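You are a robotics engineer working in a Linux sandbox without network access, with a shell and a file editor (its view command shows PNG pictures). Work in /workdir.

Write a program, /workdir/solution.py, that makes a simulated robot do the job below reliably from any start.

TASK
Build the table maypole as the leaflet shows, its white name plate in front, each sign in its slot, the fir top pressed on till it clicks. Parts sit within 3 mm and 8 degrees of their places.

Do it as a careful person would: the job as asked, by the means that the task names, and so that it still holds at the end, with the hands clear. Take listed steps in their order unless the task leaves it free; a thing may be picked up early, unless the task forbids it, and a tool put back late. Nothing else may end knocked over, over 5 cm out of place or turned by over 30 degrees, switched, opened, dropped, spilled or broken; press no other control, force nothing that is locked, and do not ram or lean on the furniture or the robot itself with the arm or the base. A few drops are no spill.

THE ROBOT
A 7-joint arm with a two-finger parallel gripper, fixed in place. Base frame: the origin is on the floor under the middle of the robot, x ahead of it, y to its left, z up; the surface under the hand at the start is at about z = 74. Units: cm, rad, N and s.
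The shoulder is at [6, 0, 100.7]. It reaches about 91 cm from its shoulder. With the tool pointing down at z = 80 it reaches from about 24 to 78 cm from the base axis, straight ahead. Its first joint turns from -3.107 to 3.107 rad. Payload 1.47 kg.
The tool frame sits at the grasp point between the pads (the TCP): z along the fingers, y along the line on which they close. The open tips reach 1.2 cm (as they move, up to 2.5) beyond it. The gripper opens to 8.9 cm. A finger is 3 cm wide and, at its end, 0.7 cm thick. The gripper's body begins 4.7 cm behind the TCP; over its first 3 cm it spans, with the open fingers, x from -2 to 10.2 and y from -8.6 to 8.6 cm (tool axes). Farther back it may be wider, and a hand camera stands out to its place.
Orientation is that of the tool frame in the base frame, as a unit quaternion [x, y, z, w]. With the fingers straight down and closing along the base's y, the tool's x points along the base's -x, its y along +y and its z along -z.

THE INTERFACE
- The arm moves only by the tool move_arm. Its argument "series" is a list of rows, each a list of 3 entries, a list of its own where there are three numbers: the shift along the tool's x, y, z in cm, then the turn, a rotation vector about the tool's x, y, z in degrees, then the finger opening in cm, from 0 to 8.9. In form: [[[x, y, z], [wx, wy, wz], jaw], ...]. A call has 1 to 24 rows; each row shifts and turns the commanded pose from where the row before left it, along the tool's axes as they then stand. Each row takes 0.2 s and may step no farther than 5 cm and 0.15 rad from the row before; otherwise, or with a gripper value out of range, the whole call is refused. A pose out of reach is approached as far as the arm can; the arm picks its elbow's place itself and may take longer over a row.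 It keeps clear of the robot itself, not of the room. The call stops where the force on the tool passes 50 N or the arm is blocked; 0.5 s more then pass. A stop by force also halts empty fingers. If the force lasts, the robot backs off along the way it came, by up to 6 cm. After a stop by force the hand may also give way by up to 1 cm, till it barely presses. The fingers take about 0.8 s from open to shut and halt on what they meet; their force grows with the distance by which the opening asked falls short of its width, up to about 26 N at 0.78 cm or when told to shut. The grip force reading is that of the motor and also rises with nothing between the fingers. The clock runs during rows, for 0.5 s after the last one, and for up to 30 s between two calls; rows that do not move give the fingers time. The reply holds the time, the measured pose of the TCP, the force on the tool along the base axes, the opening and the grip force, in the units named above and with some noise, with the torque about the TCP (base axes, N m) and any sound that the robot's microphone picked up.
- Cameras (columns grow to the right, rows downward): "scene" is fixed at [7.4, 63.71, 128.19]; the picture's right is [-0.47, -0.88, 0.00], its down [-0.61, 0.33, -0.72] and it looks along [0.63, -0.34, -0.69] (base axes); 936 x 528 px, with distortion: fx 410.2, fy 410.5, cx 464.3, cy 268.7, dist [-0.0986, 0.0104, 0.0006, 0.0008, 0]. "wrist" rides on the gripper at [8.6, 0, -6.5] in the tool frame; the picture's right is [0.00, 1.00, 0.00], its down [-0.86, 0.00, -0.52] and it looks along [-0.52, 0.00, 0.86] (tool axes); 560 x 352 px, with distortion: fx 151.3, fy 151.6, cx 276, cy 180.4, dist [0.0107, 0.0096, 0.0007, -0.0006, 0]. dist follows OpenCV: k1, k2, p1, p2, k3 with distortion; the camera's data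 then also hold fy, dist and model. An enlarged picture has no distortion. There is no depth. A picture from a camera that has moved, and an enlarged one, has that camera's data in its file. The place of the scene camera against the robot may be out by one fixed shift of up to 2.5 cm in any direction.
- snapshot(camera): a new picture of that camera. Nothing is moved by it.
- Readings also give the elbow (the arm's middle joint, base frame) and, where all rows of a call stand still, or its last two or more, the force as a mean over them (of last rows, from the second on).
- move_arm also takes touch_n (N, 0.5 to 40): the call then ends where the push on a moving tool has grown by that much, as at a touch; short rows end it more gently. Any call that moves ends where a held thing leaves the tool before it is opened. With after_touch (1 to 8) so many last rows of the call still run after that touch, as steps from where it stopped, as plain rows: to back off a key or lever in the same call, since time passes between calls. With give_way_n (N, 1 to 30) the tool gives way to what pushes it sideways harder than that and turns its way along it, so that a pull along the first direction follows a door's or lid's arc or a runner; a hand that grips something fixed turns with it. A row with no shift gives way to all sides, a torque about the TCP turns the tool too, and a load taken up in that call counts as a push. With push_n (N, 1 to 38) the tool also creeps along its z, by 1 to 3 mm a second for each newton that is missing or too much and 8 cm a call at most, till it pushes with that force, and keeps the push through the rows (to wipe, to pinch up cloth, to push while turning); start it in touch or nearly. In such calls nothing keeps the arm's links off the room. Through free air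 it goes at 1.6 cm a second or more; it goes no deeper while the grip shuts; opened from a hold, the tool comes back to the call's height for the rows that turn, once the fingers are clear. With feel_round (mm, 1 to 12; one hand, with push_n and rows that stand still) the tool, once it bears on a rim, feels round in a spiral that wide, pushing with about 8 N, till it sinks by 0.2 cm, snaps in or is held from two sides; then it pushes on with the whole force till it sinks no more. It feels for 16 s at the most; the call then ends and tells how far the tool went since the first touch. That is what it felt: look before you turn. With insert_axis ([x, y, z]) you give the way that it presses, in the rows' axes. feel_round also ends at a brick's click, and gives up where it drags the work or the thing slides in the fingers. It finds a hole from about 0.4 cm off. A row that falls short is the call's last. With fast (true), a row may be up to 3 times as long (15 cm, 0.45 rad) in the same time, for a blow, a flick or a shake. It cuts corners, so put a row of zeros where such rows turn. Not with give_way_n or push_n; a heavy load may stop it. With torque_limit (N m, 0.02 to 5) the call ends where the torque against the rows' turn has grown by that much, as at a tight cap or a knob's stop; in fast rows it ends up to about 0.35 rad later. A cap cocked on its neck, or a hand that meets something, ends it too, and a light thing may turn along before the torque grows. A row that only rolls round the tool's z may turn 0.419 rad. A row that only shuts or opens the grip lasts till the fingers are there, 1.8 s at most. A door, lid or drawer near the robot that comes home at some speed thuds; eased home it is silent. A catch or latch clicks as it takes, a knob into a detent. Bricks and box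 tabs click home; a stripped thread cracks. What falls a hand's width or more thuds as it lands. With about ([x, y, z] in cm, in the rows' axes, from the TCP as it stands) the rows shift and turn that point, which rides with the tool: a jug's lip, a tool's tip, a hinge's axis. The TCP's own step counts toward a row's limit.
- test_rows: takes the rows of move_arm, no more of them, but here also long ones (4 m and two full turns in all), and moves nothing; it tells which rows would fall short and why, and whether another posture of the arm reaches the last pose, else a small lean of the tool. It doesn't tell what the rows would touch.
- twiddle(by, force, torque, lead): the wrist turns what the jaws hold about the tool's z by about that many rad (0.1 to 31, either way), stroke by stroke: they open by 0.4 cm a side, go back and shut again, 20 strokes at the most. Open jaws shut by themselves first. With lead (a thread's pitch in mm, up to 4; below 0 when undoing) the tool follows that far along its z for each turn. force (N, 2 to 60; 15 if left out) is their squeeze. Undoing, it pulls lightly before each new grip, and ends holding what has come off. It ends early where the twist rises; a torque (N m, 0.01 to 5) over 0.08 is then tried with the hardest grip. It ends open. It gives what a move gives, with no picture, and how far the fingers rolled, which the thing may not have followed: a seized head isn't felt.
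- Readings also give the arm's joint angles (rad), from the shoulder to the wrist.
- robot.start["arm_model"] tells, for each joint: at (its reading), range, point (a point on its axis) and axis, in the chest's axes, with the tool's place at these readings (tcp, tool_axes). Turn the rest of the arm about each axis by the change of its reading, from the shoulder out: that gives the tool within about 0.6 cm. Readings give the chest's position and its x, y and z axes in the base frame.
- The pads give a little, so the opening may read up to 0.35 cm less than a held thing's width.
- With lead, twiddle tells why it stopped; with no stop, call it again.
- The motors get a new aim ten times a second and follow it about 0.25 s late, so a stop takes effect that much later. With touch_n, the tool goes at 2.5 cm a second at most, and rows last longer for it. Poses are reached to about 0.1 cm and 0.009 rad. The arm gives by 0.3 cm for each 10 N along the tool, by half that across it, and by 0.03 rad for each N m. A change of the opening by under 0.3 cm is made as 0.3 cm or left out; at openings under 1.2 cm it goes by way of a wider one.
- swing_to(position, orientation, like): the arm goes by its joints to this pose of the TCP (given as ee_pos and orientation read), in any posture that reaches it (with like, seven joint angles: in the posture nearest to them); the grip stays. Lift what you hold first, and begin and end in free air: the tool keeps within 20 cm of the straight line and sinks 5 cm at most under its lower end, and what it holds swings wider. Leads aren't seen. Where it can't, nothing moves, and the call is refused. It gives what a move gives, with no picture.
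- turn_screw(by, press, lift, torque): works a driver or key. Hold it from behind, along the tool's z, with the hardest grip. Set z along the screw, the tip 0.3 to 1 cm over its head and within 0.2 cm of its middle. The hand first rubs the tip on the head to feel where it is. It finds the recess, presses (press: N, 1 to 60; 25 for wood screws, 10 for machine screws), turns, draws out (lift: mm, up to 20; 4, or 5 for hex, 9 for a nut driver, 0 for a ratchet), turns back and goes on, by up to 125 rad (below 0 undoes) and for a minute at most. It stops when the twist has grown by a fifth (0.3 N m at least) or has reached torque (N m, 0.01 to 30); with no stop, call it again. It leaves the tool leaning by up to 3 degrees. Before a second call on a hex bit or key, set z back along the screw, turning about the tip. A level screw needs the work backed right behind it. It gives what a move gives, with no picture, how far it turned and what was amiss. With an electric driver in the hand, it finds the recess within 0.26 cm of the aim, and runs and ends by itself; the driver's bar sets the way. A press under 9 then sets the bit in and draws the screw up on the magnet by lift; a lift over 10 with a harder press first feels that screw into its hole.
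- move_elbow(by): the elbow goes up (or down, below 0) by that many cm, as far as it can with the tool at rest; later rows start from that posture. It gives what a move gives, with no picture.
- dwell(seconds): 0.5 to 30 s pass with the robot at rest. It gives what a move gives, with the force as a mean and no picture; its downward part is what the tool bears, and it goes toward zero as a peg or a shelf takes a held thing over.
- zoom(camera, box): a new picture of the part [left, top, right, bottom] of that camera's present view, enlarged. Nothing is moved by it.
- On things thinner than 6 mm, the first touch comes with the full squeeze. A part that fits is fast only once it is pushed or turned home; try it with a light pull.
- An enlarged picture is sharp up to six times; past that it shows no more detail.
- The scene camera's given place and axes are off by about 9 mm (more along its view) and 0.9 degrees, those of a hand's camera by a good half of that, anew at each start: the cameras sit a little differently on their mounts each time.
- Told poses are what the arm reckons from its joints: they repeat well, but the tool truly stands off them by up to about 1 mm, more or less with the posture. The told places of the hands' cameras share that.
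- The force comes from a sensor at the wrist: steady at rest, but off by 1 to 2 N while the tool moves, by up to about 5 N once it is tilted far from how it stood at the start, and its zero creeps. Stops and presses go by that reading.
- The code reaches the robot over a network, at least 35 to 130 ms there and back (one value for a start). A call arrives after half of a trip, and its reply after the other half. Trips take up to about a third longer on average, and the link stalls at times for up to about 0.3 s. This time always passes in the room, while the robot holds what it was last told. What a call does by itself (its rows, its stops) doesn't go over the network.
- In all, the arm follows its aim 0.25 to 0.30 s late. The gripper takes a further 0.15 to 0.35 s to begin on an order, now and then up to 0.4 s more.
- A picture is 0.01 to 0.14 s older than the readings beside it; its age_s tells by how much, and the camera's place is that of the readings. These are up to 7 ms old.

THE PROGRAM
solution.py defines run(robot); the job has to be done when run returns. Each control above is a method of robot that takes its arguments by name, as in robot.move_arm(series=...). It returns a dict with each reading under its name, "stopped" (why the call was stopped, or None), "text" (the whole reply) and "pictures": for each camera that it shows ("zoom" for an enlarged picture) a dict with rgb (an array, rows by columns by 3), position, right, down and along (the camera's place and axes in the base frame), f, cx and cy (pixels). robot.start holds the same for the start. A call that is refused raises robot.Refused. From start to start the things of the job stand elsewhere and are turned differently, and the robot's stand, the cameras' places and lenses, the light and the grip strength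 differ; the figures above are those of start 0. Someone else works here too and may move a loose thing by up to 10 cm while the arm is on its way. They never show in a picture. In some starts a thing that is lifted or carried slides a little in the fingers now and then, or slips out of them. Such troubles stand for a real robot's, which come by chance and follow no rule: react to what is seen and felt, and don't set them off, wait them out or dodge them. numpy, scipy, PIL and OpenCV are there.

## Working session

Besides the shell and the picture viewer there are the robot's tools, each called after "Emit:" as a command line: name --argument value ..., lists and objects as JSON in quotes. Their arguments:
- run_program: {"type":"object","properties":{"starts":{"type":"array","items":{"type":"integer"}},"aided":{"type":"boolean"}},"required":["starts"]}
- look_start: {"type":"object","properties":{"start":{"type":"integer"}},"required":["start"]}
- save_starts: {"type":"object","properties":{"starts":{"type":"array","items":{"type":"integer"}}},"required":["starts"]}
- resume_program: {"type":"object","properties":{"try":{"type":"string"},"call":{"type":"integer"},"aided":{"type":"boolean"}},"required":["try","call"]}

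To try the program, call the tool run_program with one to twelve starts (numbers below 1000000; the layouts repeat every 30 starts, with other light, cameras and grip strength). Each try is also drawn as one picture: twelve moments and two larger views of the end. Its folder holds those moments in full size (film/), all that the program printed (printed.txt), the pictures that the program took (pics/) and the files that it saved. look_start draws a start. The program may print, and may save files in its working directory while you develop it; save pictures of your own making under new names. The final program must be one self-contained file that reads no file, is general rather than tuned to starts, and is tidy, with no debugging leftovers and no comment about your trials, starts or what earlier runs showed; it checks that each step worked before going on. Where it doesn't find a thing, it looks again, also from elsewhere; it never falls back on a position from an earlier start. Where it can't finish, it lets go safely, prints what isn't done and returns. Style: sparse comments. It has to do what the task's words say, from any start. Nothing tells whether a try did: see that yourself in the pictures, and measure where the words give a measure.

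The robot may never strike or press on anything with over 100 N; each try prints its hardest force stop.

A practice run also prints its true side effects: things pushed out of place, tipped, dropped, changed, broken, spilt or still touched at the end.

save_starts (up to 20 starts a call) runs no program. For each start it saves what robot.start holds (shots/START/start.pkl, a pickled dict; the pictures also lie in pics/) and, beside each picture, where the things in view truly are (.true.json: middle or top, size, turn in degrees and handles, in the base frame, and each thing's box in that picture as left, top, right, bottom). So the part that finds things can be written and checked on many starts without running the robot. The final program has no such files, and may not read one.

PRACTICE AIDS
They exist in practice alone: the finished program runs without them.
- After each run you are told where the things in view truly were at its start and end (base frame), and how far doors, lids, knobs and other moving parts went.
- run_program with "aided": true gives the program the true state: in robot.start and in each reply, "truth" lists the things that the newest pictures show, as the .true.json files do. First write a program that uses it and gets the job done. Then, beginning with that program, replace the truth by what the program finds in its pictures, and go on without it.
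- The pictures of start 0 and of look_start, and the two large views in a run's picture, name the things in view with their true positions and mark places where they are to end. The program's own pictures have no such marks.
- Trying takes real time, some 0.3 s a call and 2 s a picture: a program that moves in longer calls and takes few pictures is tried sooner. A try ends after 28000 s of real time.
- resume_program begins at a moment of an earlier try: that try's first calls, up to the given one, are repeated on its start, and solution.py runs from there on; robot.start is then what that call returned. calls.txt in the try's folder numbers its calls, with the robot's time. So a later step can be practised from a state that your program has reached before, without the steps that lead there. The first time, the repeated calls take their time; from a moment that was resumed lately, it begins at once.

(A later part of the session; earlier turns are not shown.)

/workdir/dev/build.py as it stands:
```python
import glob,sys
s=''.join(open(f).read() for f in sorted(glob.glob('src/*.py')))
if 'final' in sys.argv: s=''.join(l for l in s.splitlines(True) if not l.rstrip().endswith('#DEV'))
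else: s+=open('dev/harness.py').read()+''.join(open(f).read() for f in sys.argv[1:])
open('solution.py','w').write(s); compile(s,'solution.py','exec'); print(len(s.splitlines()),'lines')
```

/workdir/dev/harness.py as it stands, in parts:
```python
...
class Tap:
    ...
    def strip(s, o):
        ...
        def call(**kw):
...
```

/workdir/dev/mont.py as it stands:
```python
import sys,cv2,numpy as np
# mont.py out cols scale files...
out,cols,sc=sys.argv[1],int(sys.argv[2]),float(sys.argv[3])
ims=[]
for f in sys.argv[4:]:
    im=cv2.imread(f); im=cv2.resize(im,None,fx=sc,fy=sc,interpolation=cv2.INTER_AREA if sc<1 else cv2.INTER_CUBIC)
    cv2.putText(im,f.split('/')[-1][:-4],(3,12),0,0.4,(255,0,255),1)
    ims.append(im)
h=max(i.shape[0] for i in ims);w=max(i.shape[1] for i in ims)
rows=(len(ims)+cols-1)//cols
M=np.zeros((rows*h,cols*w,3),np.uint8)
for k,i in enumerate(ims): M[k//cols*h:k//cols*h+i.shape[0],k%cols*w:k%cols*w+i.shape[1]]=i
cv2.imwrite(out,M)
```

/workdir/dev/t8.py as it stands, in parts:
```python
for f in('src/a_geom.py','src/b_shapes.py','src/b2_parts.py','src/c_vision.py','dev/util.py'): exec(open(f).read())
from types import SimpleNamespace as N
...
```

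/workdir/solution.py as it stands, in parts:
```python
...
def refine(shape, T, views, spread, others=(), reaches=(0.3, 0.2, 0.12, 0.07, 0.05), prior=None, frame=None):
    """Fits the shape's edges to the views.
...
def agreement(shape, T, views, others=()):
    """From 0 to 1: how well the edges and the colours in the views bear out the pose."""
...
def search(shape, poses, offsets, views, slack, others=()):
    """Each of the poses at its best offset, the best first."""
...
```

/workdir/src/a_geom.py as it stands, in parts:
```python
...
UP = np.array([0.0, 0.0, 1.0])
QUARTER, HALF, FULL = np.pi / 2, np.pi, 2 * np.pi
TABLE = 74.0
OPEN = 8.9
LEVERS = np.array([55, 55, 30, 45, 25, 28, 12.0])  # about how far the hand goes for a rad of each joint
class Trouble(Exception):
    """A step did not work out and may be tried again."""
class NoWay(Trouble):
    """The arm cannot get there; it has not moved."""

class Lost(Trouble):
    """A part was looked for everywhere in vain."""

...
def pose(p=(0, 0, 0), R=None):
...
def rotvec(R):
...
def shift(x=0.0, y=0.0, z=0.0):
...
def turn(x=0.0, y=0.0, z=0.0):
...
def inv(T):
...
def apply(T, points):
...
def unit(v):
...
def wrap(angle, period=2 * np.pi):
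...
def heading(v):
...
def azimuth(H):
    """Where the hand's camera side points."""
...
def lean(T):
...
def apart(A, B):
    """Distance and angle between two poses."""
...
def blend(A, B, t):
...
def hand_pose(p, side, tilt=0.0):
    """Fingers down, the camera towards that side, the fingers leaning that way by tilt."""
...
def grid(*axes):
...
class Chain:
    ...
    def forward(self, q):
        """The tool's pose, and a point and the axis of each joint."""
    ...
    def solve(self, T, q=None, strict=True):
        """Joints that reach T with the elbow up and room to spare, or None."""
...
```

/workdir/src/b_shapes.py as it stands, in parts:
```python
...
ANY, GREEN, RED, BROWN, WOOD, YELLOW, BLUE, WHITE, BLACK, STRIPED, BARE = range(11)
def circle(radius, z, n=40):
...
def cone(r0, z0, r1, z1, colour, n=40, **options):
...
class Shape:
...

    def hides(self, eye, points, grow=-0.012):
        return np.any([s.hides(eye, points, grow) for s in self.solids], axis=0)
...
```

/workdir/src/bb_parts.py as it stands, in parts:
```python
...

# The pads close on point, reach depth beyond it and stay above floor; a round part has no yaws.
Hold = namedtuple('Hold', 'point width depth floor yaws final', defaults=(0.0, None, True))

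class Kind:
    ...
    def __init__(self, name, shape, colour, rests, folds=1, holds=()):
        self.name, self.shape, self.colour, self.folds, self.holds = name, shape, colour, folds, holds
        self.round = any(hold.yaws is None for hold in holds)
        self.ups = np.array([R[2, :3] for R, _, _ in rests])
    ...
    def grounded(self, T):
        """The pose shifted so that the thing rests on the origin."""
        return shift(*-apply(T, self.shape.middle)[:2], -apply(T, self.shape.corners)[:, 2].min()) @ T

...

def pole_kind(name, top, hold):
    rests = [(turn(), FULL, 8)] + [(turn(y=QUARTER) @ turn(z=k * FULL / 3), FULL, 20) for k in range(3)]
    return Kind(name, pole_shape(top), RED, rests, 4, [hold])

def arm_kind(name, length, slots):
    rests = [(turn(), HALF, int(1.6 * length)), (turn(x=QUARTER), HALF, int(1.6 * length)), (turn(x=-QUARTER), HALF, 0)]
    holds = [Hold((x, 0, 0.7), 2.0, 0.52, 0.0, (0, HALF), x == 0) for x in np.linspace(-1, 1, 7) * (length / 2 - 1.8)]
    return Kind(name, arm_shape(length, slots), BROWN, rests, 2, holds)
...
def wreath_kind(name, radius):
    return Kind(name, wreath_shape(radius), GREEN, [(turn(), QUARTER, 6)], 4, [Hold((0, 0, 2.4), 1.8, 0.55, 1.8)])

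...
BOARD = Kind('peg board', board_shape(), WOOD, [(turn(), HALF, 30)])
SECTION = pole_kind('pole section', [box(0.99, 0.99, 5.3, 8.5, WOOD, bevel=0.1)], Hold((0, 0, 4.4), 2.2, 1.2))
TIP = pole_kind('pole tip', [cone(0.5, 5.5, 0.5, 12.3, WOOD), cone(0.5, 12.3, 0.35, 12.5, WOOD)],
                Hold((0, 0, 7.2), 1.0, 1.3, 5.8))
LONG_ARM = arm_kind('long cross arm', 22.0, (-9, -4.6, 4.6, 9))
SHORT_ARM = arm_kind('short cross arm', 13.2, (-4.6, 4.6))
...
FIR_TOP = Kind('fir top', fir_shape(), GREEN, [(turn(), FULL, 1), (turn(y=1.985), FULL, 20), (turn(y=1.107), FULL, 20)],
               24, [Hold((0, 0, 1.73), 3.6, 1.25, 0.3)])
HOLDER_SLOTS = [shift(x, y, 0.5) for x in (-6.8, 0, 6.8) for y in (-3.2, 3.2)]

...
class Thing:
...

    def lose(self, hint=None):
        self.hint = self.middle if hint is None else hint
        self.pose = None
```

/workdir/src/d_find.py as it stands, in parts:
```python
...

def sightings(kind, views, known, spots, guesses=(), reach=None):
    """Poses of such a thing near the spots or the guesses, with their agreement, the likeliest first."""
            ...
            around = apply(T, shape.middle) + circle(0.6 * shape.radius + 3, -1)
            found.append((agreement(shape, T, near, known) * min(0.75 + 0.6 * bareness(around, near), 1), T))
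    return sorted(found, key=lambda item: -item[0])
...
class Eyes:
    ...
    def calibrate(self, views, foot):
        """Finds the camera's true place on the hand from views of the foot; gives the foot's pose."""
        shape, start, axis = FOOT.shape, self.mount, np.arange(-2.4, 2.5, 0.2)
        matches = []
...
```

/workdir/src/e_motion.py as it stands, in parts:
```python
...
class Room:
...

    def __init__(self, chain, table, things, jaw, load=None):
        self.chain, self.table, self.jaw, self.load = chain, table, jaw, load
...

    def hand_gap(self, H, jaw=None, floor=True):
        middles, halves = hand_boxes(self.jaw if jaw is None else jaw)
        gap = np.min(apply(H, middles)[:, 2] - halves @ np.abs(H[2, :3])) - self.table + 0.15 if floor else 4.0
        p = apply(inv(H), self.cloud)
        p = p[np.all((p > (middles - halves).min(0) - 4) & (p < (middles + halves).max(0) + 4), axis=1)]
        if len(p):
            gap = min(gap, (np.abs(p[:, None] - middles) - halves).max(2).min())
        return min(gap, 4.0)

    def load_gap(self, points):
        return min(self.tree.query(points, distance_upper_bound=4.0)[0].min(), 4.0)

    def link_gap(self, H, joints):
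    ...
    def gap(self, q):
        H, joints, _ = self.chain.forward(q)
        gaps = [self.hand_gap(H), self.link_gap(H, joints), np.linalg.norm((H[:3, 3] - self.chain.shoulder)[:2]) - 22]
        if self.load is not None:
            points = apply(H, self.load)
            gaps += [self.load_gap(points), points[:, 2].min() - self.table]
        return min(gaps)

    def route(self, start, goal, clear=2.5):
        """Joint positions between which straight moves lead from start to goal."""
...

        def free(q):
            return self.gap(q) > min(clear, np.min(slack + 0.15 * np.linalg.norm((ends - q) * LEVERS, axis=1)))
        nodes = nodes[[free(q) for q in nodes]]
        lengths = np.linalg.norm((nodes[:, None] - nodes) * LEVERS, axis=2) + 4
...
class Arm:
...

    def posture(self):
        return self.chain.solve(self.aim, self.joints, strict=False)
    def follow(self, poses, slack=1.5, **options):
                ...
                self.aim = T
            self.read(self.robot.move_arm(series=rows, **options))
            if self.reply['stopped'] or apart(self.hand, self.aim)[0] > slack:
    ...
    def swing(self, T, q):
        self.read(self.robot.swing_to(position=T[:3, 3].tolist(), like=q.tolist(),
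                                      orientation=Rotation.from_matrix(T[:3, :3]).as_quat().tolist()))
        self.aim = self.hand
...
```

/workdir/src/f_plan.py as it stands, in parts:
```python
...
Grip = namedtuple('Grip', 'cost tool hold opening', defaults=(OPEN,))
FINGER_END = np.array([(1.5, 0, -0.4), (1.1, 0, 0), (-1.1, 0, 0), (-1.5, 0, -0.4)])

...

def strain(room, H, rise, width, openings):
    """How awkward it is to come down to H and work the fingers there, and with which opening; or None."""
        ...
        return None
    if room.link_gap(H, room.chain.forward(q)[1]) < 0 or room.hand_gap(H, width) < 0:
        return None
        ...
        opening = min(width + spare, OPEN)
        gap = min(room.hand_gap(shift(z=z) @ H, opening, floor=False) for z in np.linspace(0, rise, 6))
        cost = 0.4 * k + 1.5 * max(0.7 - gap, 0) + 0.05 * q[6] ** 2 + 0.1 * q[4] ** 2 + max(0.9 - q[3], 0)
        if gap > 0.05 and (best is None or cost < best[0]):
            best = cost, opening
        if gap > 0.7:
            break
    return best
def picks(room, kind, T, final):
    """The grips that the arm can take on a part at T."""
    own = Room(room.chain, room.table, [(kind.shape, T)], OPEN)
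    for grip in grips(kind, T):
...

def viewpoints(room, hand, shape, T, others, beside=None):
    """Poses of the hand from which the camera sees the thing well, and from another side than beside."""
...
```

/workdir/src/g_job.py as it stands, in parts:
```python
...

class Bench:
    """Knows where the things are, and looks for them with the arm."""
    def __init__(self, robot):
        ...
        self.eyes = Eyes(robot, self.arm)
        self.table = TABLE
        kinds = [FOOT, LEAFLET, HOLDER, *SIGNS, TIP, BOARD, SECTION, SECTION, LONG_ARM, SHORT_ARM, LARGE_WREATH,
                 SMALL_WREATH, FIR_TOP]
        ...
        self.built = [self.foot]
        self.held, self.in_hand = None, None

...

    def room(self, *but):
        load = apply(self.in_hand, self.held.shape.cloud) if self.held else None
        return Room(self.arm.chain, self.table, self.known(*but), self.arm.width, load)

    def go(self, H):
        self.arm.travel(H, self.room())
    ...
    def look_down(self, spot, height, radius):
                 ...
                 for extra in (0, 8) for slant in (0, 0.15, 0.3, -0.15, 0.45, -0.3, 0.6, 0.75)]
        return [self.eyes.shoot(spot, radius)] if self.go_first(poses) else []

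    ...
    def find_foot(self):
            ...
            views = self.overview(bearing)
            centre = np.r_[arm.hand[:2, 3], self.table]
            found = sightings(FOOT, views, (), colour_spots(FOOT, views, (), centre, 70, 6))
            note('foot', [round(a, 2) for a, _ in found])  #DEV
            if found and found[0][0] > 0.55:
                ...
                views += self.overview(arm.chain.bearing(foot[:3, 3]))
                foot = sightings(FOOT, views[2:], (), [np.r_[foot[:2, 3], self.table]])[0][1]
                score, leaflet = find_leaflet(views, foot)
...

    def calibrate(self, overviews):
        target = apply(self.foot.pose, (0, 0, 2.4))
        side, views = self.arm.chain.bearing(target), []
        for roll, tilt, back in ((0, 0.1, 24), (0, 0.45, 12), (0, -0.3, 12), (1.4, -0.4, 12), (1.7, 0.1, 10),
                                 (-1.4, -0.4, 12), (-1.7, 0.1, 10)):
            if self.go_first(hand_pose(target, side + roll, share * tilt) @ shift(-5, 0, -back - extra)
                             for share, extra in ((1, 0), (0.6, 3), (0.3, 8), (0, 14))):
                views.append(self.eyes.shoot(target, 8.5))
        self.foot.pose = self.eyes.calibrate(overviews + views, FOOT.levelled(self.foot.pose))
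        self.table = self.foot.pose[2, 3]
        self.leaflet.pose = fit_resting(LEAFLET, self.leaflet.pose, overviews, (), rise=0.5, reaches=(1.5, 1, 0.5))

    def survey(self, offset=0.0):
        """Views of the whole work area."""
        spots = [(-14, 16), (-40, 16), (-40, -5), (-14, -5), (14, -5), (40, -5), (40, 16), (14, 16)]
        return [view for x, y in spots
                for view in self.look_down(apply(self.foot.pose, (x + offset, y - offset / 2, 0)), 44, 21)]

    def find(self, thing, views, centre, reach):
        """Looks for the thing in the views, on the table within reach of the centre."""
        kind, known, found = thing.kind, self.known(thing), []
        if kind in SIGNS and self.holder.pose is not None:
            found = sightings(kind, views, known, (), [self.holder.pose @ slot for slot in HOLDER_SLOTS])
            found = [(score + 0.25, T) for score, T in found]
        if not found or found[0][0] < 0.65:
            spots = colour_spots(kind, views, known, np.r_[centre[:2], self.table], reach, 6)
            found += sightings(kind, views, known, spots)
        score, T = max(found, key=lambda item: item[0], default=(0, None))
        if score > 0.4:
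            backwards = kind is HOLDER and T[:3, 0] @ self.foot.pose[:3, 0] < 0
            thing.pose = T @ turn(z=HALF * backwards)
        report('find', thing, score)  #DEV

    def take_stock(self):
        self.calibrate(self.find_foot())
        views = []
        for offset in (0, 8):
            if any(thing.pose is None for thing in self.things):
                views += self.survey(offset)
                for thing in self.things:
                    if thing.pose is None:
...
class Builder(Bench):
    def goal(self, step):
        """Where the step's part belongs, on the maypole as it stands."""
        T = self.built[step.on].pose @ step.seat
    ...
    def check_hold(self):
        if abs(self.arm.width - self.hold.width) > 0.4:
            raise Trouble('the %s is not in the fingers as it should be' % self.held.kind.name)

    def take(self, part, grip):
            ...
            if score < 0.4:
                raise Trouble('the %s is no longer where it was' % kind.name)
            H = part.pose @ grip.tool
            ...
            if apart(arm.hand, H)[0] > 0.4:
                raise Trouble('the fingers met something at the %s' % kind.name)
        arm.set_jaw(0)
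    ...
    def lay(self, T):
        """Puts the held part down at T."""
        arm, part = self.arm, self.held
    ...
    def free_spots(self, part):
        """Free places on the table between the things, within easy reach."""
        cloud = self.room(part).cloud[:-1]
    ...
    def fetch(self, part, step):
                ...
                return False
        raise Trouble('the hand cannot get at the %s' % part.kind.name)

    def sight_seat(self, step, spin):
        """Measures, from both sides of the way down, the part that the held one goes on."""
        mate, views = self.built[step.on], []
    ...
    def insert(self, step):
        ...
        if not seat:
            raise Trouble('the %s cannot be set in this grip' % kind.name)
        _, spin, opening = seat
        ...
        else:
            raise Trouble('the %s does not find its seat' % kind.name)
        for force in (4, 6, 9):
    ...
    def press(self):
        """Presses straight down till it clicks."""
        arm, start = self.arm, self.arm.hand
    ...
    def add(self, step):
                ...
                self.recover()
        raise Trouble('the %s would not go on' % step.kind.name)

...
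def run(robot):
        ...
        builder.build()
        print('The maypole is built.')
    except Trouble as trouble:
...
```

```bash
cd /workdir; cut -c1-190 runs/012_start14/printed.txt | grep -v '^ *$' | head -32; echo; cut -c1-190 runs/012_start2/printed.txt | grep -v '^ *$' | head -48; cat dev/util.py; ls runs/012_start1 runs/012_start1/pics | head -30; du -sh runs; df -h . | tail -1
```

```text
[6 7s] foot [np.float64(0.85), np.float64(0.85), np.float64(0.85), np.float64(0.71), np.float64(0.31), np.float64(0.31), np.float64(0.29), np.float64(0.27)]
[10 11s] leaflet 0.8880995524544031
[24 30s] calib [ 0.91  0.2  -0.48] [-0.53  0.45 -0.17] [30.38 38.89 73.9 ] 0.2522313560985732
[42 53s]   find sign holder 0.83 [41.89 22.4  74.86] lean 0 yaw -18
[42 53s]   find red bell sign 0.89 [40.93 19.31 77.01] lean 0 yaw -18
[42 53s]   find yellow skep sign 0.93 [34.63 21.44 76.98] lean 1 yaw -19
[42 53s]   find blue stein sign 0.87 [42.93 25.42 76.98] lean 0 yaw -18
[42 53s]   find green fir sign 0.97 [47.41 17.16 76.97] lean 0 yaw -19
[42 53s]   find black flower sign 0.70 [36.5  27.6  77.03] lean 1 yaw -18
[42 53s]   find white heart sign 1.07 [49.34 23.28 77.06] lean 0 yaw -18
[42 53s]   find pole tip 0.66 [ 9.47 76.46 80.29] lean 0 yaw -133
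[42 53s]   find peg board 0.85 [18.78 66.26 75.35] lean 1 yaw 134
[42 53s]   find pole section 0.68 [31.23 63.61 78.15] lean 1 yaw -169
[42 53s]   find pole section 0.58 [18.78 66.25 80.04] lean 0 yaw 5
[42 53s]   find long cross arm 0.87 [12.87 38.23 74.17] lean 1 yaw 151
[42 53s]   find short cross arm 0.87 [19.02 49.5  74.69] lean 0 yaw 99
[42 53s]   find large wreath 0.70 [42.23 48.06 75.42] lean 0 yaw 23
[42 53s]   find small wreath 0.71 [60.86  9.95 75.42] lean 0 yaw 50
[42 53s]   find fir top 0.79 [59.58 25.4  76.76] lean 0 yaw 1
[42 53s] STEP pole section
[47 91s]   inspect pole section 0.58 [18.87 66.17 79.48] lean 0 yaw -32 err [-12.33   2.67   1.28] yaw -168.0 tilt 0
[47 91s]   grip 0.0 4.6 tilt 0
[50 96s]   take pole section 0.60 [18.87 66.17 79.48] lean 0 yaw -32 err [-12.33   2.67   1.28] yaw -168.0 tilt 0
Trying again: the fingers met something at the pole section
[58 106s]   inspect pole section 0.61 [18.85 66.21 79.57] lean 0 yaw -23 err [-12.35   2.71   1.37] yaw -168.0 tilt 0
[58 106s]   grip 0.0 4.6 tilt 0
[61 109s]   take pole section 0.56 [18.92 66.17 79.57] lean 0 yaw -23 err [-12.28   2.67   1.37] yaw -168.0 tilt 0
Trying again: the fingers met something at the pole section
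[70 121s]   inspect pole section 0.60 [18.89 66.2  79.45] lean 0 yaw -14 err [-12.31   2.7    1.25] yaw -168.0 tilt 0
[70 121s]   grip 0.0 4.6 tilt 0
[73 124s]   take pole section 0.59 [18.79 65.98 79.45] lean 0 yaw -14 err [-12.41   2.48   1.25] yaw -168.0 tilt 0
Trying again: the fingers met something at the pole section

[6 6s] foot [np.float64(0.85), np.float64(0.8), np.float64(0.79), np.float64(0.65), np.float64(0.26), np.float64(0.24), np.float64(0.24), np.float64(0.24)]
[10 12s] leaflet 0.8827695022686741
[26 35s] calib [-0.54 -0.03  1.  ] [-0.7  -0.19 -0.33] [41.06 42.51 73.93] 0.21225051379442128
[44 59s]   find sign holder 0.83 [54.95 14.49 74.93] lean 1 yaw -50
[44 59s]   find red bell sign 0.93 [52.5  12.37 77.19] lean 1 yaw -50
[44 59s]   find yellow skep sign 0.97 [48.08 17.75 77.12] lean 1 yaw -53
[44 59s]   find blue stein sign 0.84 [57.43 16.48 77.13] lean 1 yaw -51
[44 59s]   find green fir sign 1.03 [56.82  7.2  77.19] lean 1 yaw -50
[44 59s]   find black flower sign 0.75 [53.08 21.71 77.13] lean 1 yaw -52
[44 59s]   find white heart sign 1.02 [61.75 11.3  77.18] lean 1 yaw -50
[44 59s]   find pole tip 0.65 [35.59 65.77 81.53] lean 0 yaw -36
[44 59s]   find peg board 0.85 [35.62 65.73 75.31] lean 0 yaw 136
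[44 59s]   find pole section 0.77 [23.03 43.61 79.49] lean 0 yaw 128
[44 59s]   find pole section 0.71 [12.68 68.96 78.18] lean 0 yaw 123
[44 59s]   find long cross arm 0.85 [19.08 44.99 74.08] lean 0 yaw 156
[44 59s]   find short cross arm 0.89 [26.83 61.13 74.5 ] lean 0 yaw 158
[44 59s]   find large wreath 0.69 [36.53 27.23 75.44] lean 0 yaw 33
[44 59s]   find small wreath 0.67 [64.37 29.33 75.47] lean 0 yaw 20
[44 59s]   find fir top 0.70 [68.48  8.04 75.32] lean 114 yaw -52
[44 59s] STEP pole section
[49 96s]   inspect pole section 0.76 [23.09 43.77 79.46] lean 0 yaw 124 err [-0.01  0.07  0.06] yaw 123.0 tilt 0
[49 96s]   grip 0.01 4.6 tilt 0
[52 99s]   take pole section 0.87 [23.14 43.75 79.47] lean 0 yaw 123 err [0.04 0.05 0.07] yaw 123.0 tilt 0
[54 103s]   take pole section 0.82 [23.15 43.75 79.46] lean 0 yaw 124 err [0.05 0.05 0.06] yaw 123.0 tilt 0
[58 109s]   in hand (-0.01 0.00 -0.01|0.0 0.3 0.0) (-0.03 0.02 -0.02|0.4 0.7 -4.8) [0.77 0.8  0.8 ]
[62 112s]   mate (0.04 -0.04 -0.00|-0.1 0.0 0.1) 0.88
[64 114s]   in hand (0.00 0.01 -0.00|0.1 0.1 0.3) (0.05 0.01 -0.06|0.1 -0.0 0.1) [0.75 0.76 0.78]
[71 124s]   peck 0 [ 0.05 -0.05 -0.62] [0.3 0.1 0.1]
[72 126s]   down [ 0.   -0.06  0.09] [0.3 0.4 0.6]
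[78 132s]   verify pole section 0.64 [41.14 42.52 80.51] lean 0 yaw 134 err [ 0.14  0.12 -0.09] yaw 135.0 tilt 0 (0.01 -0.09 -0.06|0.1 -0.3 -1.7)
[78 132s] STEP long cross arm
[83 137s]   inspect long cross arm 0.85 [19.21 44.94 74.02] lean 0 yaw 156 err [-0.09  0.04 -0.58] yaw -24.0 tilt 0
Trying again: the hand cannot get at the long cross arm
[87 142s]   inspect long cross arm 0.85 [19.21 44.97 74.11] lean 0 yaw 156 err [-0.09  0.07 -0.49] yaw -24.0 tilt 0
Trying again: the hand cannot get at the long cross arm
[92 146s]   inspect long cross arm 0.85 [19.22 44.93 73.99] lean 0 yaw 156 err [-0.08  0.03 -0.61] yaw -24.0 tilt 0
Trying again: the hand cannot get at the long cross arm
[96 150s]   inspect long cross arm 0.84 [19.19 44.93 73.98] lean 0 yaw 156 err [-0.11  0.03 -0.62] yaw -24.0 tilt 0
Trying again: the hand cannot get at the long cross arm
[100 154s]   inspect long cross arm 0.84 [19.19 44.94 74.  ] lean 0 yaw 156 err [-0.11  0.04 -0.6 ] yaw -24.0 tilt 0
Trying again: the hand cannot get at the long cross arm
[104 158s]   inspect long cross arm 0.86 [19.22 44.98 74.14] lean 0 yaw 156 err [-0.08  0.08 -0.46] yaw -24.0 tilt 0
Trying again: the hand cannot get at the long cross arm
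[108 161s]   inspect long cross arm 0.83 [19.16 44.91 73.85] lean 0 yaw 156 err [-0.14  0.01 -0.75] yaw -24.0 tilt 0
Trying again: the hand cannot get at the long cross arm
[112 165s]   inspect long cross arm 0.85 [19.21 44.96 74.03] lean 0 yaw 156 err [-0.09  0.06 -0.57] yaw -24.0 tilt 0
Trying again: the hand cannot get at the long cross arm
Stopped: the long cross arm would not go on
import pickle,glob,time,sys
np.set_printoptions(precision=3,suppress=True,linewidth=160)
def told(pic): return pose(pic['position'],Rotation.from_matrix(np.array([pic['right'],pic['down'],pic['along']]).T).as_matrix())
def load(run,tags=None):
    L=pickle.load(open(f'runs/{run}/log.pkl','rb')); fs=sorted(f for f in glob.glob(f'runs/{run}/pics/*.png') if '/000_' not in f)
    assert len(fs)==len(L)
    for l,f in zip(L,fs): l['pic']['rgb']=cv2.imread(f)[:,:,::-1].copy(); l['file']=f
    W=[l for l in L if l['pic']['rgb'].shape[1]==560]
    Ms=[inv(pose(l['p'],l['R']))@told(l['pic']) for l in W]
    M=pose(np.mean([m[:3,3] for m in Ms],0),Rotation.from_matrix([m[:3,:3] for m in Ms]).mean().as_matrix())
    W=[l for l in W if l['cam']=='zoom']
    tc=np.median(np.vstack([l['pic']['rgb'][:200:4,::4].reshape(-1,3) for l in W if l['tag'] in('survey','short cross arm','little fir top','striped pole section') or 'arm pre' in l['tag'] or 'section pre' in l['tag']]),0)
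    V=[]
    for l in W:
        if tags and not any(t in l['tag'] for t in tags): continue
        v=View(l['pic'],told(l['pic'])@inv(M),M,tc,l['w']); v.tag=l['tag']; v.rgb=l['pic']['rgb']; v.file=l['file']; V.append(v)
    TT={}
    for l in L:
        for t in l['truth'] or []: TT.setdefault((t['name'],round(t['centre'][0]/3),round(t['centre'][1]/3)),t)
    return V,M,list(TT.values())
def draw(v,items,sc=1,others=()):
    im=cv2.resize(np.ascontiguousarray(np.clip(v.image*140,0,255).astype(np.uint8)[:,:,::-1]),None,fx=sc,fy=sc,interpolation=cv2.INTER_CUBIC)
    for s,T in items:
        for p in outline(s,T,v,others)[1]:
            cv2.circle(im,tuple(np.round(((p+0.5)*sc-0.5)*16).astype(int)),10,(255,255,0),-1,cv2.LINE_AA,4)
    return im
def sheet(ims,cols,name='dev/a.png',sc=1):
    h=max(i.shape[0] for i in ims);w=max(i.shape[1] for i in ims);rows=(len(ims)+cols-1)//cols
    M=np.zeros((rows*h,cols*w,3),np.uint8)
    for k,i in enumerate(ims): M[k//cols*h:k//cols*h+i.shape[0],k%cols*w:k%cols*w+i.shape[1]]=i
    cv2.imwrite(name,cv2.resize(M,None,fx=sc,fy=sc,interpolation=cv2.INTER_AREA))
def true_pose(t):
    return pose(t['centre'])@turn(z=np.radians(t['yaw']))@shift(z=-t['size'][2]/2)
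runs/012_start1:
calls.txt
film
film.png
pics
printed.txt
solution.py

runs/012_start1/pics:
000_scene.json
000_scene.png
000_wrist.json
000_wrist.png
001_wrist.json
001_wrist.png
004_zoom.json
004_zoom.png
007_zoom.json
007_zoom.png
009_zoom.json
009_zoom.png
012_zoom.json
012_zoom.png
014_zoom.json
014_zoom.png
017_zoom.json
017_zoom.png
019_zoom.json
019_zoom.png
021_zoom.json
342M	runs
/dev/vda        252G  1.9G   80G   3% /
```

```bash
cd /workdir; P=runs/012_start1/pics; python3 dev/mont.py dev/a.png 3 0.55 $P/336_zoom.png $P/345_zoom.png $P/456_zoom.png $P/172_zoom.png $P/133_zoom.png $P/629_zoom.png $P/674_zoom.png $P/746_zoom.png $P/470_zoom.png; python3 -c "
import cv2; print(cv2.imread('$P/336_zoom.png').shape)"
```

```text
[ WARN:0@0.006] global loadsave.cpp:275 findDecoder imread_('runs/012_start1/pics/336_zoom.png'): can't open/read file: check file path/integrity
Traceback (most recent call last):
  File "/workdir/dev/mont.py", line 6, in <module>
    im=cv2.imread(f); im=cv2.resize(im,None,fx=sc,fy=sc,interpolation=cv2.INTER_AREA if sc<1 else cv2.INTER_CUBIC)
                         ~~~~~~~~~~^^^^^^^^^^^^^^^^^^^^^^^^^^^^^^^^^^^^^^^^^^^^^^^^^^^^^^^^^^^^^^^^^^^^^^^^^^^^^^^
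cv2.error: OpenCV(4.12.0) /io/opencv/modules/imgproc/src/resize.cpp:4208: error: (-215:Assertion failed) !ssize.empty() in function 'resize'

[ WARN:0@0.006] global loadsave.cpp:275 findDecoder imread_('runs/012_start1/pics/336_zoom.png'): can't open/read file: check file path/integrity
Traceback (most recent call last):
  File "<string>", line 2, in <module>
    import cv2; print(cv2.imread('runs/012_start1/pics/336_zoom.png').shape)
                      ^^^^^^^^^^^^^^^^^^^^^^^^^^^^^^^^^^^^^^^^^^^^^^^^^^^^^
AttributeError: 'NoneType' object has no attribute 'shape'
```

View /workdir/dev/a.png

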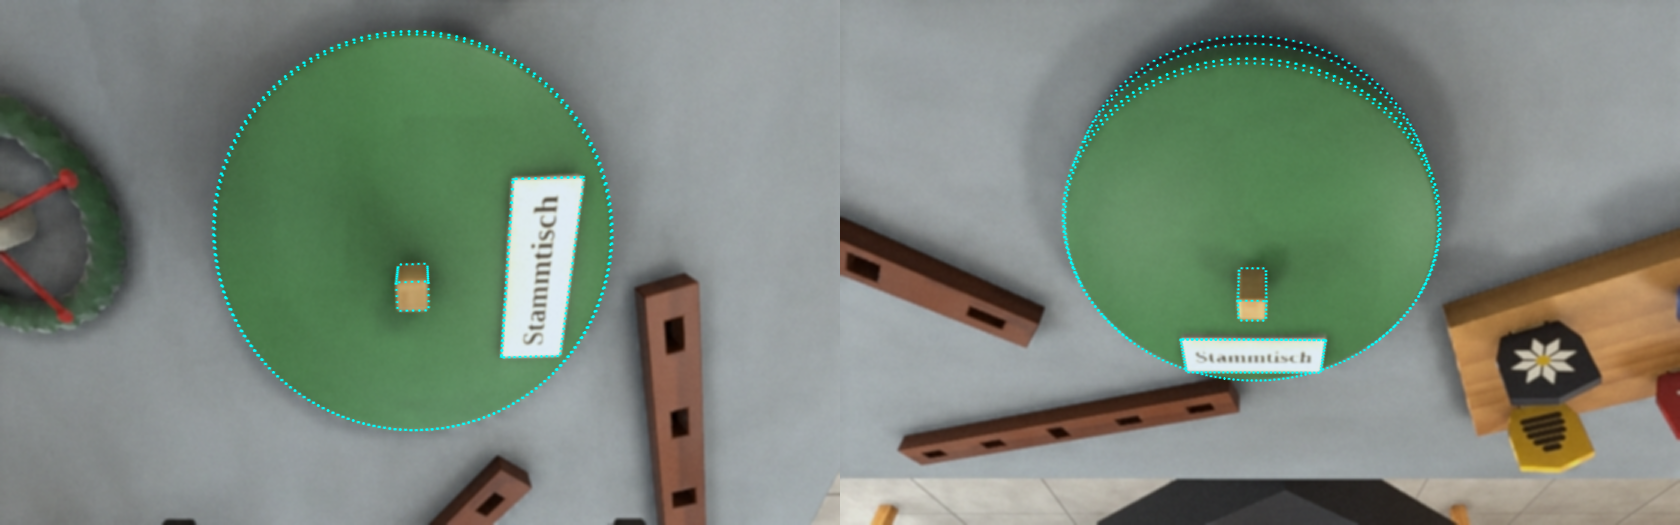

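```bash
cd /workdir; ls runs/012_start1/pics/*.png | sed 's/.*\///; s/_zoom.png//' | tr '\n' ' '; echo; sed -n '1,8p;333,338p' runs/012_start1/calls.txt | cut -c1-150
```

```text
000_scene.png 000_wrist.png 001_wrist.png 004 007 009 012 014 017 019 021 024 027 029 032 035 038 040 042 046 049 051 055 057 061 065 070 072 074 076 088 090 094 096 101 109 120 122 124 127 129 132 140 148 151 153 155 171 173 176 179 182 185 190 193 196 198 211 213 217 219 222 225 230 233 235 239 256 258 261 264 267 271 281 285 288 291 301 304 307 309 313 320 327 332 335 338 345 347 350 353 358 365 373 377 379 382 395 415 435 456 468 485 492 494 497 510 512 515 517 520 527 536 541 543 545 554 556 559 561 564 572 581 585 588 591 604 606 609 611 614 616 625 627 629 632 642 644 647 650 654 661 667 670 673 676 688 690 693 695 698 705 715 718 720 722 731 733 736 738 742 749 758 760 762 764 771 773 776 778 782 785 790 792 794 796 817 820 
1 0.1 s snapshot
2 1.3 s move_arm
3 3.8 s swing_to
4 3.9 s zoom
5 5.5 s swing_to
6 5.5 s zoom
7 9.4 s swing_to
8 9.5 s zoom
333 437.8 s move_arm
334 439.2 s move_arm
335 441.4 s move_arm
336 441.5 s zoom
337 444.2 s move_arm
338 446.4 s move_arm
```

```bash
cd /workdir; cat > dev/pic.py <<'E'
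# usage: pic.py RUN cols scale call...
import sys,glob,subprocess
run=sys.argv[1]
calls=[int(l.split()[0]) for l in open(f'runs/{run}/calls.txt') if l.strip().endswith('zoom')]
fs=sorted(glob.glob(f'runs/{run}/pics/*_zoom.png'),key=lambda f:int(f.split('/')[-1].split('_')[0]))
print(len(calls),len(fs))
F=dict(zip(calls,fs))
subprocess.run(['python3','dev/mont.py','dev/a.png',sys.argv[2],sys.argv[3]]+[F[max(c for c in calls if c<=int(k))] for k in sys.argv[4:]])
E
python3 dev/pic.py 012_start1 3 0.9 336 345 456 172 133 629 674 746 470
```

```text
175 175
```

View /workdir/dev/a.png

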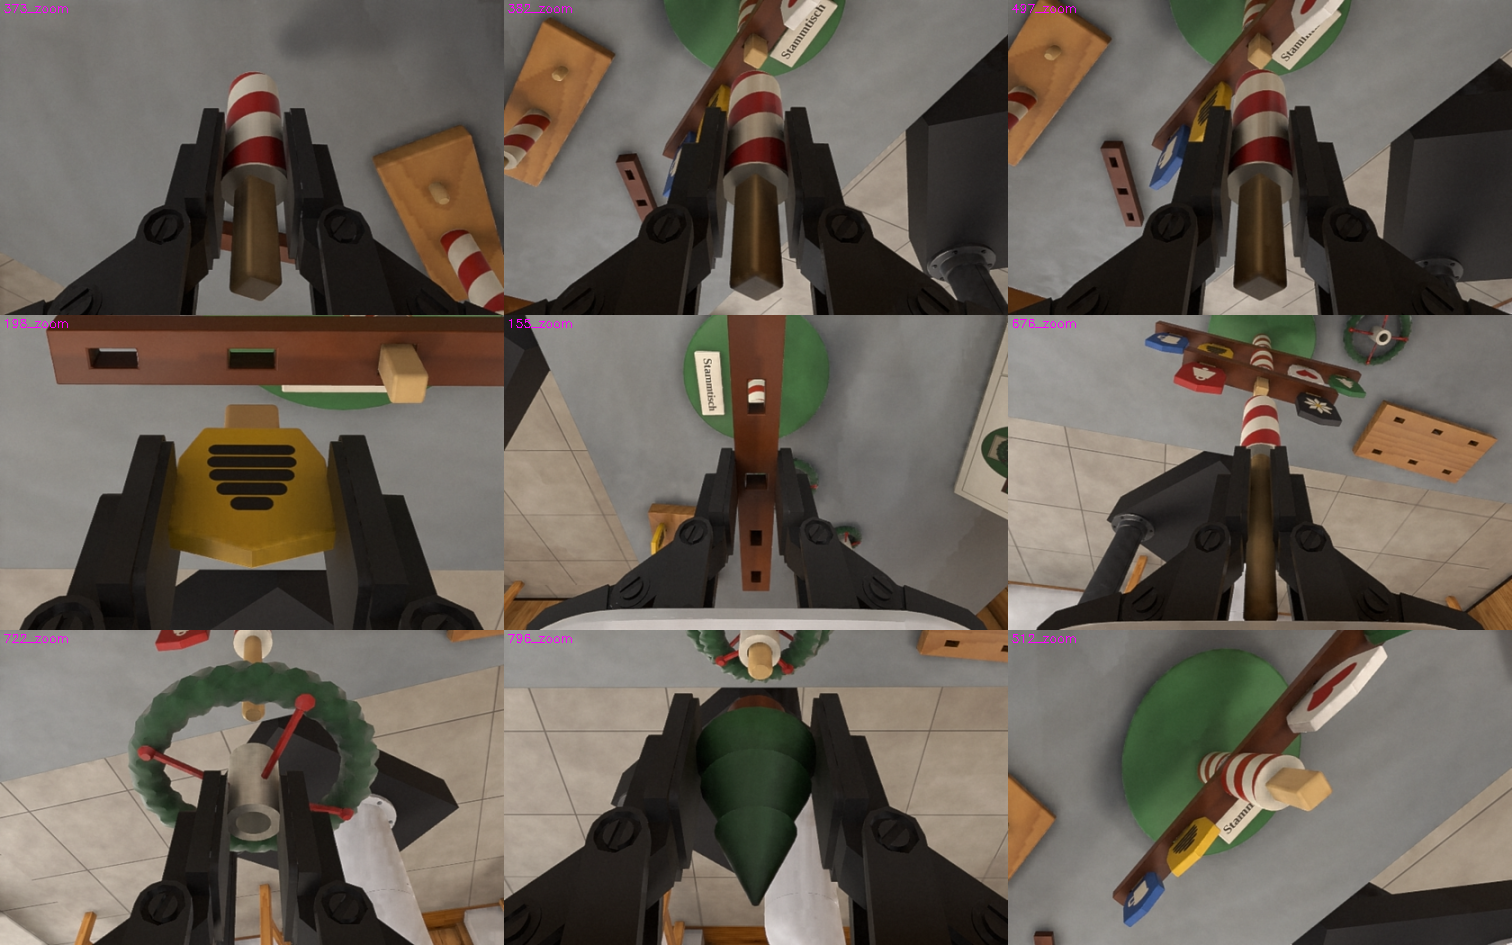

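```bash
cd /workdir; cp -r src /tmp/src_012; python3 - <<'E'
import re
def sub(f,a,b,n=1):
    s=open(f).read(); assert s.count(a)>=1,(f,a); open(f,'w').write(s.replace(a,b) if n==0 else s.replace(a,b,n))
f='src/bb_parts.py'
sub(f,'''# The pads close on point, reach depth beyond it and stay above floor; a round part has no yaws.
Hold = namedtuple('Hold', 'point width depth floor yaws final', defaults=(0.0, None, True))''',
'''# The pads close on point, reach depth beyond it and stay above floor; only a final hold serves to set the part.
Hold = namedtuple('Hold', 'point width depth floor yaws round cost final', defaults=(False, 0.0, True))


def all_round(n):
    return tuple(np.arange(n) * FULL / n)''')
sub(f,"self.round = any(hold.yaws is None for hold in holds)","self.round = any(hold.round for hold in holds)")
sub(f,"def pole_kind(name, top, hold):","def pole_kind(name, top, holds):")
sub(f,"rests, 4, [hold])","rests, 4, holds)")
sub(f,'''    holds = [Hold((x, 0, 0.7), 2.0, 0.52, 0.0, (0, HALF), x == 0) for x in np.linspace(-1, 1, 7) * (length / 2 - 1.8)]''',
'''    holds = [Hold((x, 0, 0.7), 2.0, 0.52, 0.0, (0, HALF), cost=0.1 * abs(x), final=x == 0)
             for x in np.arange(-3, 4) * (length / 6 - 0.6)]''')
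sub(f,'''    return Kind(name, wreath_shape(radius), GREEN, [(turn(), QUARTER, 6)], 4, [Hold((0, 0, 2.4), 1.8, 0.55, 1.8)])''',
'''    hold = Hold((0, 0, 2.4), 1.8, 0.55, 1.8, all_round(16), True)
    return Kind(name, wreath_shape(radius), GREEN, [(turn(), QUARTER, 6)], 4, [hold])''')
sub(f,'''SECTION = pole_kind('pole section', [box(0.99, 0.99, 5.3, 8.5, WOOD, bevel=0.1)], Hold((0, 0, 4.4), 2.2, 1.2))''',
'''SECTION = pole_kind('pole section', [box(0.99, 0.99, 5.3, 8.5, WOOD, bevel=0.1)],
                    [Hold((0, 0, 7.2), 1.0, 1.3, 5.8, all_round(4)),
                     Hold((0, 0, 4.4), 2.2, 1.2, 0.0, all_round(8), True, 1.0)])''')
sub(f,'''Hold((0, 0, 7.2), 1.0, 1.3, 5.8))
LONG''','''[Hold((0, 0, 7.2), 1.0, 1.3, 5.8, all_round(16), True)])
DOWEL = Shape([cone(0.5, 9.2, 0.5, 12.3, WOOD, capped=False)])
LONG''')
sub(f,"[Hold((0, 0, 1.73), 3.6, 1.25, 0.3)])","[Hold((0, 0, 1.73), 3.6, 1.25, 0.3, all_round(16), True)])")
sub(f,'''    def lose(self, hint=None):
        self.hint = self.middle if hint is None else hint
        self.pose = None''','''    def lose(self):
        self.hint, self.pose = self.middle, None''')

f='src/b_shapes.py'
sub(f,'''    def hides(self, eye, points, grow=-0.012):''','''    def bottom(self, T):
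        return apply(T, self.corners)[:, 2].min()

    def top(self, T):
        return apply(T, self.corners)[:, 2].max()

    def hides(self, eye, points, grow=-0.012):''')
sub('src/bb_parts.py',"-apply(T, self.shape.corners)[:, 2].min()) @ T","-self.shape.bottom(T)) @ T")

f='src/d_find.py'
sub(f,'''def sightings(''','''def likeness(kind, T, views, others):
    """The agreement, with due weight on the dowel that tells the tip from a section."""
    score = agreement(kind.shape, T, views, others)
    if kind in (SECTION, TIP):
        dowel = agreement(DOWEL, T, views, others)
        return (score + dowel) / 2 if kind is TIP else score - max(dowel - 0.35, 0) * 0.6
    return score


def sightings(''')
sub(f,"found.append((agreement(shape, T, near, known) * min(","found.append((likeness(kind, T, near, known) * min(")
sub(f,"shape, start, axis = FOOT.shape, self.mount, np.arange","shape, start, axis = FOOT.shape, self.told, np.arange")

f='src/e_motion.py'
sub(f,'''    def hand_gap(self, H, jaw=None, floor=True):
        middles, halves = hand_boxes(self.jaw if jaw is None else jaw)
        gap = np.min(apply(H, middles)[:, 2] - halves @ np.abs(H[2, :3])) - self.table + 0.15 if floor else 4.0
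        p = apply(inv(H), self.cloud)
        p = p[np.all((p > (middles - halves).min(0) - 4) & (p < (middles + halves).max(0) + 4), axis=1)]
        if len(p):
            gap = min(gap, (np.abs(p[:, None] - middles) - halves).max(2).min())
        return min(gap, 4.0)

    def load_gap(self, points):
        return min(self.tree.query(points, distance_upper_bound=4.0)[0].min(), 4.0)
''','''    def hand_height(self, H, jaw):
        middles, halves = hand_boxes(jaw)
        return np.min(apply(H, middles)[:, 2] - halves @ np.abs(H[2, :3])) - self.table

    def hand_gap(self, H, jaw):
        middles, halves = hand_boxes(jaw)
        p = apply(inv(H), self.cloud)
        p = p[np.all((p > (middles - halves).min(0) - 4) & (p < (middles + halves).max(0) + 4), axis=1)]
        return (np.abs(p[:, None] - middles) - halves).max(2).min(initial=4.0)

    def height(self, H):
        return min(self.hand_height(H, self.jaw), apply(H, self.load)[:, 2].min() - self.table)
''')
sub(f,"def __init__(self, chain, table, things, jaw, load=None):","def __init__(self, chain, table, things, jaw=OPEN, load=((0, 0, 0),)):")
sub(f,'''        gaps = [self.hand_gap(H), self.link_gap(H, joints), np.linalg.norm((H[:3, 3] - self.chain.shoulder)[:2]) - 22]
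        if self.load is not None:
            points = apply(H, self.load)
            gaps += [self.load_gap(points), points[:, 2].min() - self.table]
        return min(gaps)

    def route(self, start, goal, clear=2.5):''','''        load_gap = self.tree.query(apply(H, self.load), distance_upper_bound=4.0)[0].min()
        stand_gap = np.linalg.norm((H[:3, 3] - self.chain.shoulder)[:2]) - 22
        return min(self.hand_gap(H, self.jaw), self.link_gap(H, joints), self.height(H), load_gap, stand_gap)

    def route(self, start, goal, clear=2.5, cruise=9.5):''')
sub(f,'''
        def free(q):
            return self.gap(q) > min(clear, np.min(slack + 0.15 * np.linalg.norm((ends - q) * LEVERS, axis=1)))''',
'''        hands = np.array([chain.forward(q)[0] for q in ends])
        heights = np.array([self.height(H) for H in hands]) - 1.5

        def free(q):
            H = chain.forward(q)[0]
            floor = min(cruise, np.min(heights + 0.6 * np.linalg.norm(hands[:, :2, 3] - H[:2, 3], axis=1)))
            margin = min(clear, np.min(slack + 0.15 * np.linalg.norm((ends - q) * LEVERS, axis=1)))
            return self.height(H) > floor and self.gap(q) > margin''')
sub(f,'''    def posture(self):''','''    def call(self, control, **arguments):
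        try:
            self.read(control(**arguments))
        except self.robot.Refused as refusal:
            self.aim = self.hand
            raise NoWay(str(refusal))

    def posture(self):''')
sub(f,"self.read(self.robot.move_arm(series=rows, **options))","self.call(self.robot.move_arm, series=rows, **options)")
sub(f,'''        self.read(self.robot.swing_to(position=T[:3, 3].tolist(), like=q.tolist(),
                                      orientation=Rotation.from_matrix(T[:3, :3]).as_quat().tolist()))''',
'''        self.call(self.robot.swing_to, position=T[:3, 3].tolist(), like=q.tolist(),
                  orientation=Rotation.from_matrix(T[:3, :3]).as_quat().tolist())''')

f='src/f_plan.py'
s=open(f).read()
a=s.index('FINGER_END =');b=s.index('def strain')
s=s[:a]+'''

def finger_low(H, jaw):
    """The height of the fingers' lowest corner."""
    corners = [(x, y, z) for x, z in ((1.5, -0.4), (1.1, 0), (-1.1, 0), (-1.5, -0.4)) for y in (0, 0.75)]
    return min(apply(H @ P, corners)[:, 2].min() for P in finger_poses(jaw))


def grips(kind, T):
    """All ways to hold a part that lies at T, the plainest first."""
    found, upright = [], lean(T) < 0.35
    for hold in kind.holds:
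        yaws = heading(T[2]) + np.array([0, HALF]) if hold.round and not upright else hold.yaws
        floor = max(kind.shape.bottom(T) + 0.12, T[2, 3] + hold.floor if upright else 0)
        for yaw, tilt in itertools.product(yaws, np.radians(np.arange(-120, 121, 7.5))):
            H = T @ hand_pose(hold.point, yaw, tilt)
            if H[2, 2] > -0.4 or abs(H[2, 1]) > 0.5:
                continue
            H = H @ shift(np.clip(1.6 * H[2, 0], -0.8, 0.8), 0, hold.depth - tip_reach(hold.width))
            H = shift(z=max(0, floor - finger_low(H, hold.width))) @ H
            x, _, z = apply(inv(H) @ T, hold.point)
            if abs(x) < 1.45 and z < tip_reach(hold.width) - 0.1:
                found.append(Grip(2 * abs(tilt) + np.arccos(min(-H[2, 2], 1)) + hold.cost, inv(T) @ H, hold))
    return sorted(found, key=lambda grip: grip.cost)


def headroom(shape, T, H):
    """How far the hand has to rise from H to be clear of the part at T."""
    return max(shape.top(T) - finger_low(H, 2) + 3, 6)


'''+s[b:]
s=s.replace("room.link_gap(H, room.chain.forward(q)[1]) < 0 or room.hand_gap(H, width) < 0:","min(room.link_gap(H, room.chain.forward(q)[1]), room.hand_height(H, width) + 0.15, room.hand_gap(H, width)) < 0:")
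s=s.replace(", floor=False","").replace("[(kind.shape, T)], OPEN)","[(kind.shape, T)])")
s=s.replace("if gap > 0.05 and (best is None or cost < best[0]):","if gap > 0.05 and finger_low(H, opening) > room.table and (best is None or cost < best[0]):")
s=s.replace("        if gap > 0.7:\n","        if best and gap > 0.7:\n")
a=s.index('def viewpoints')
s=s[:a]+'''def viewpoints(room, hand, kind, T, others, beside=None):
    """Poses of the hand from which the camera sees the thing well, and from another side than beside."""
    shape, options = kind.shape, []
    target, distance = apply(T, shape.middle), max(18.0, 2.5 * shape.radius)
    points = apply(T, shape.points[:30] + 0.1 * shape.normals[:30])
    near = [(s, inv(P)) for s, P in others if np.linalg.norm(apply(P, s.middle) - target) < s.radius + distance]
    for slant, around in itertools.product((0.42, 0.75), all_round(12)):
        way = apply(turn(z=around) @ turn(y=slant), UP)
        alike = 0 if beside is None else way @ unit(beside - target)
        if alike > 0.95:
            continue
        eye = target + distance * way
        hidden = np.any([s.hides(apply(B, eye), apply(B, points)) for s, B in near], axis=0).mean()
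        endwise = 0 if kind.round else abs(way @ T[:3, 0])
        flaws = 6 * hidden + slant + 3 * endwise + 10 * max(alike - 0.7, 0)
        bearing = room.chain.bearing(eye)
        for side, pitch, back in itertools.product((azimuth(hand), bearing, bearing + 1.3, bearing - 1.3),
                                                   (0.05, 0.33), (0, 5, 11)):
            outward = way @ (np.cos(side), np.sin(side), 0)
            H = hand_pose(eye + back * way, side, pitch - np.arctan2(outward, way[2])) @ shift(-8.6, 0, 6.5)
            far, angle = apart(hand, H)
            options.append((flaws + far / 40 + 0.7 * angle + back / 8 + 0.2 * abs(wrap(side - bearing)), H))
    for _, H in sorted(options, key=lambda option: option[0]):
        q = room.chain.solve(H) if room.height(H) > 7 and room.hand_gap(H, room.jaw) > 3 else None
        if q is not None and room.gap(q) > 3:
            yield H
'''
open(f,'w').write(s)
E
python3 - <<'E'
s=open('/workdir/src/g_job.py').read()
a=s.index('    def calibrate(self, overviews):')
head=s[:a]
head=head.replace('''    def room(self, *but):
        load = apply(self.in_hand, self.held.shape.cloud) if self.held else None
''','''    def loose(self):
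        return [thing for thing in self.things[2:] if thing not in self.built and thing is not self.held]

    def room(self, *but):
        load = apply(self.in_hand, self.held.shape.cloud) if self.held else np.zeros((1, 3))
''')
head=head.replace('''                foot = sightings(FOOT, views[2:], (), [np.r_[foot[:2, 3], self.table]])[0][1]''','''                foot = sightings(FOOT, views[2:], (), [self.below(foot[:3, 3])])[0][1]''')
head=head.replace('''            centre = np.r_[arm.hand[:2, 3], self.table]
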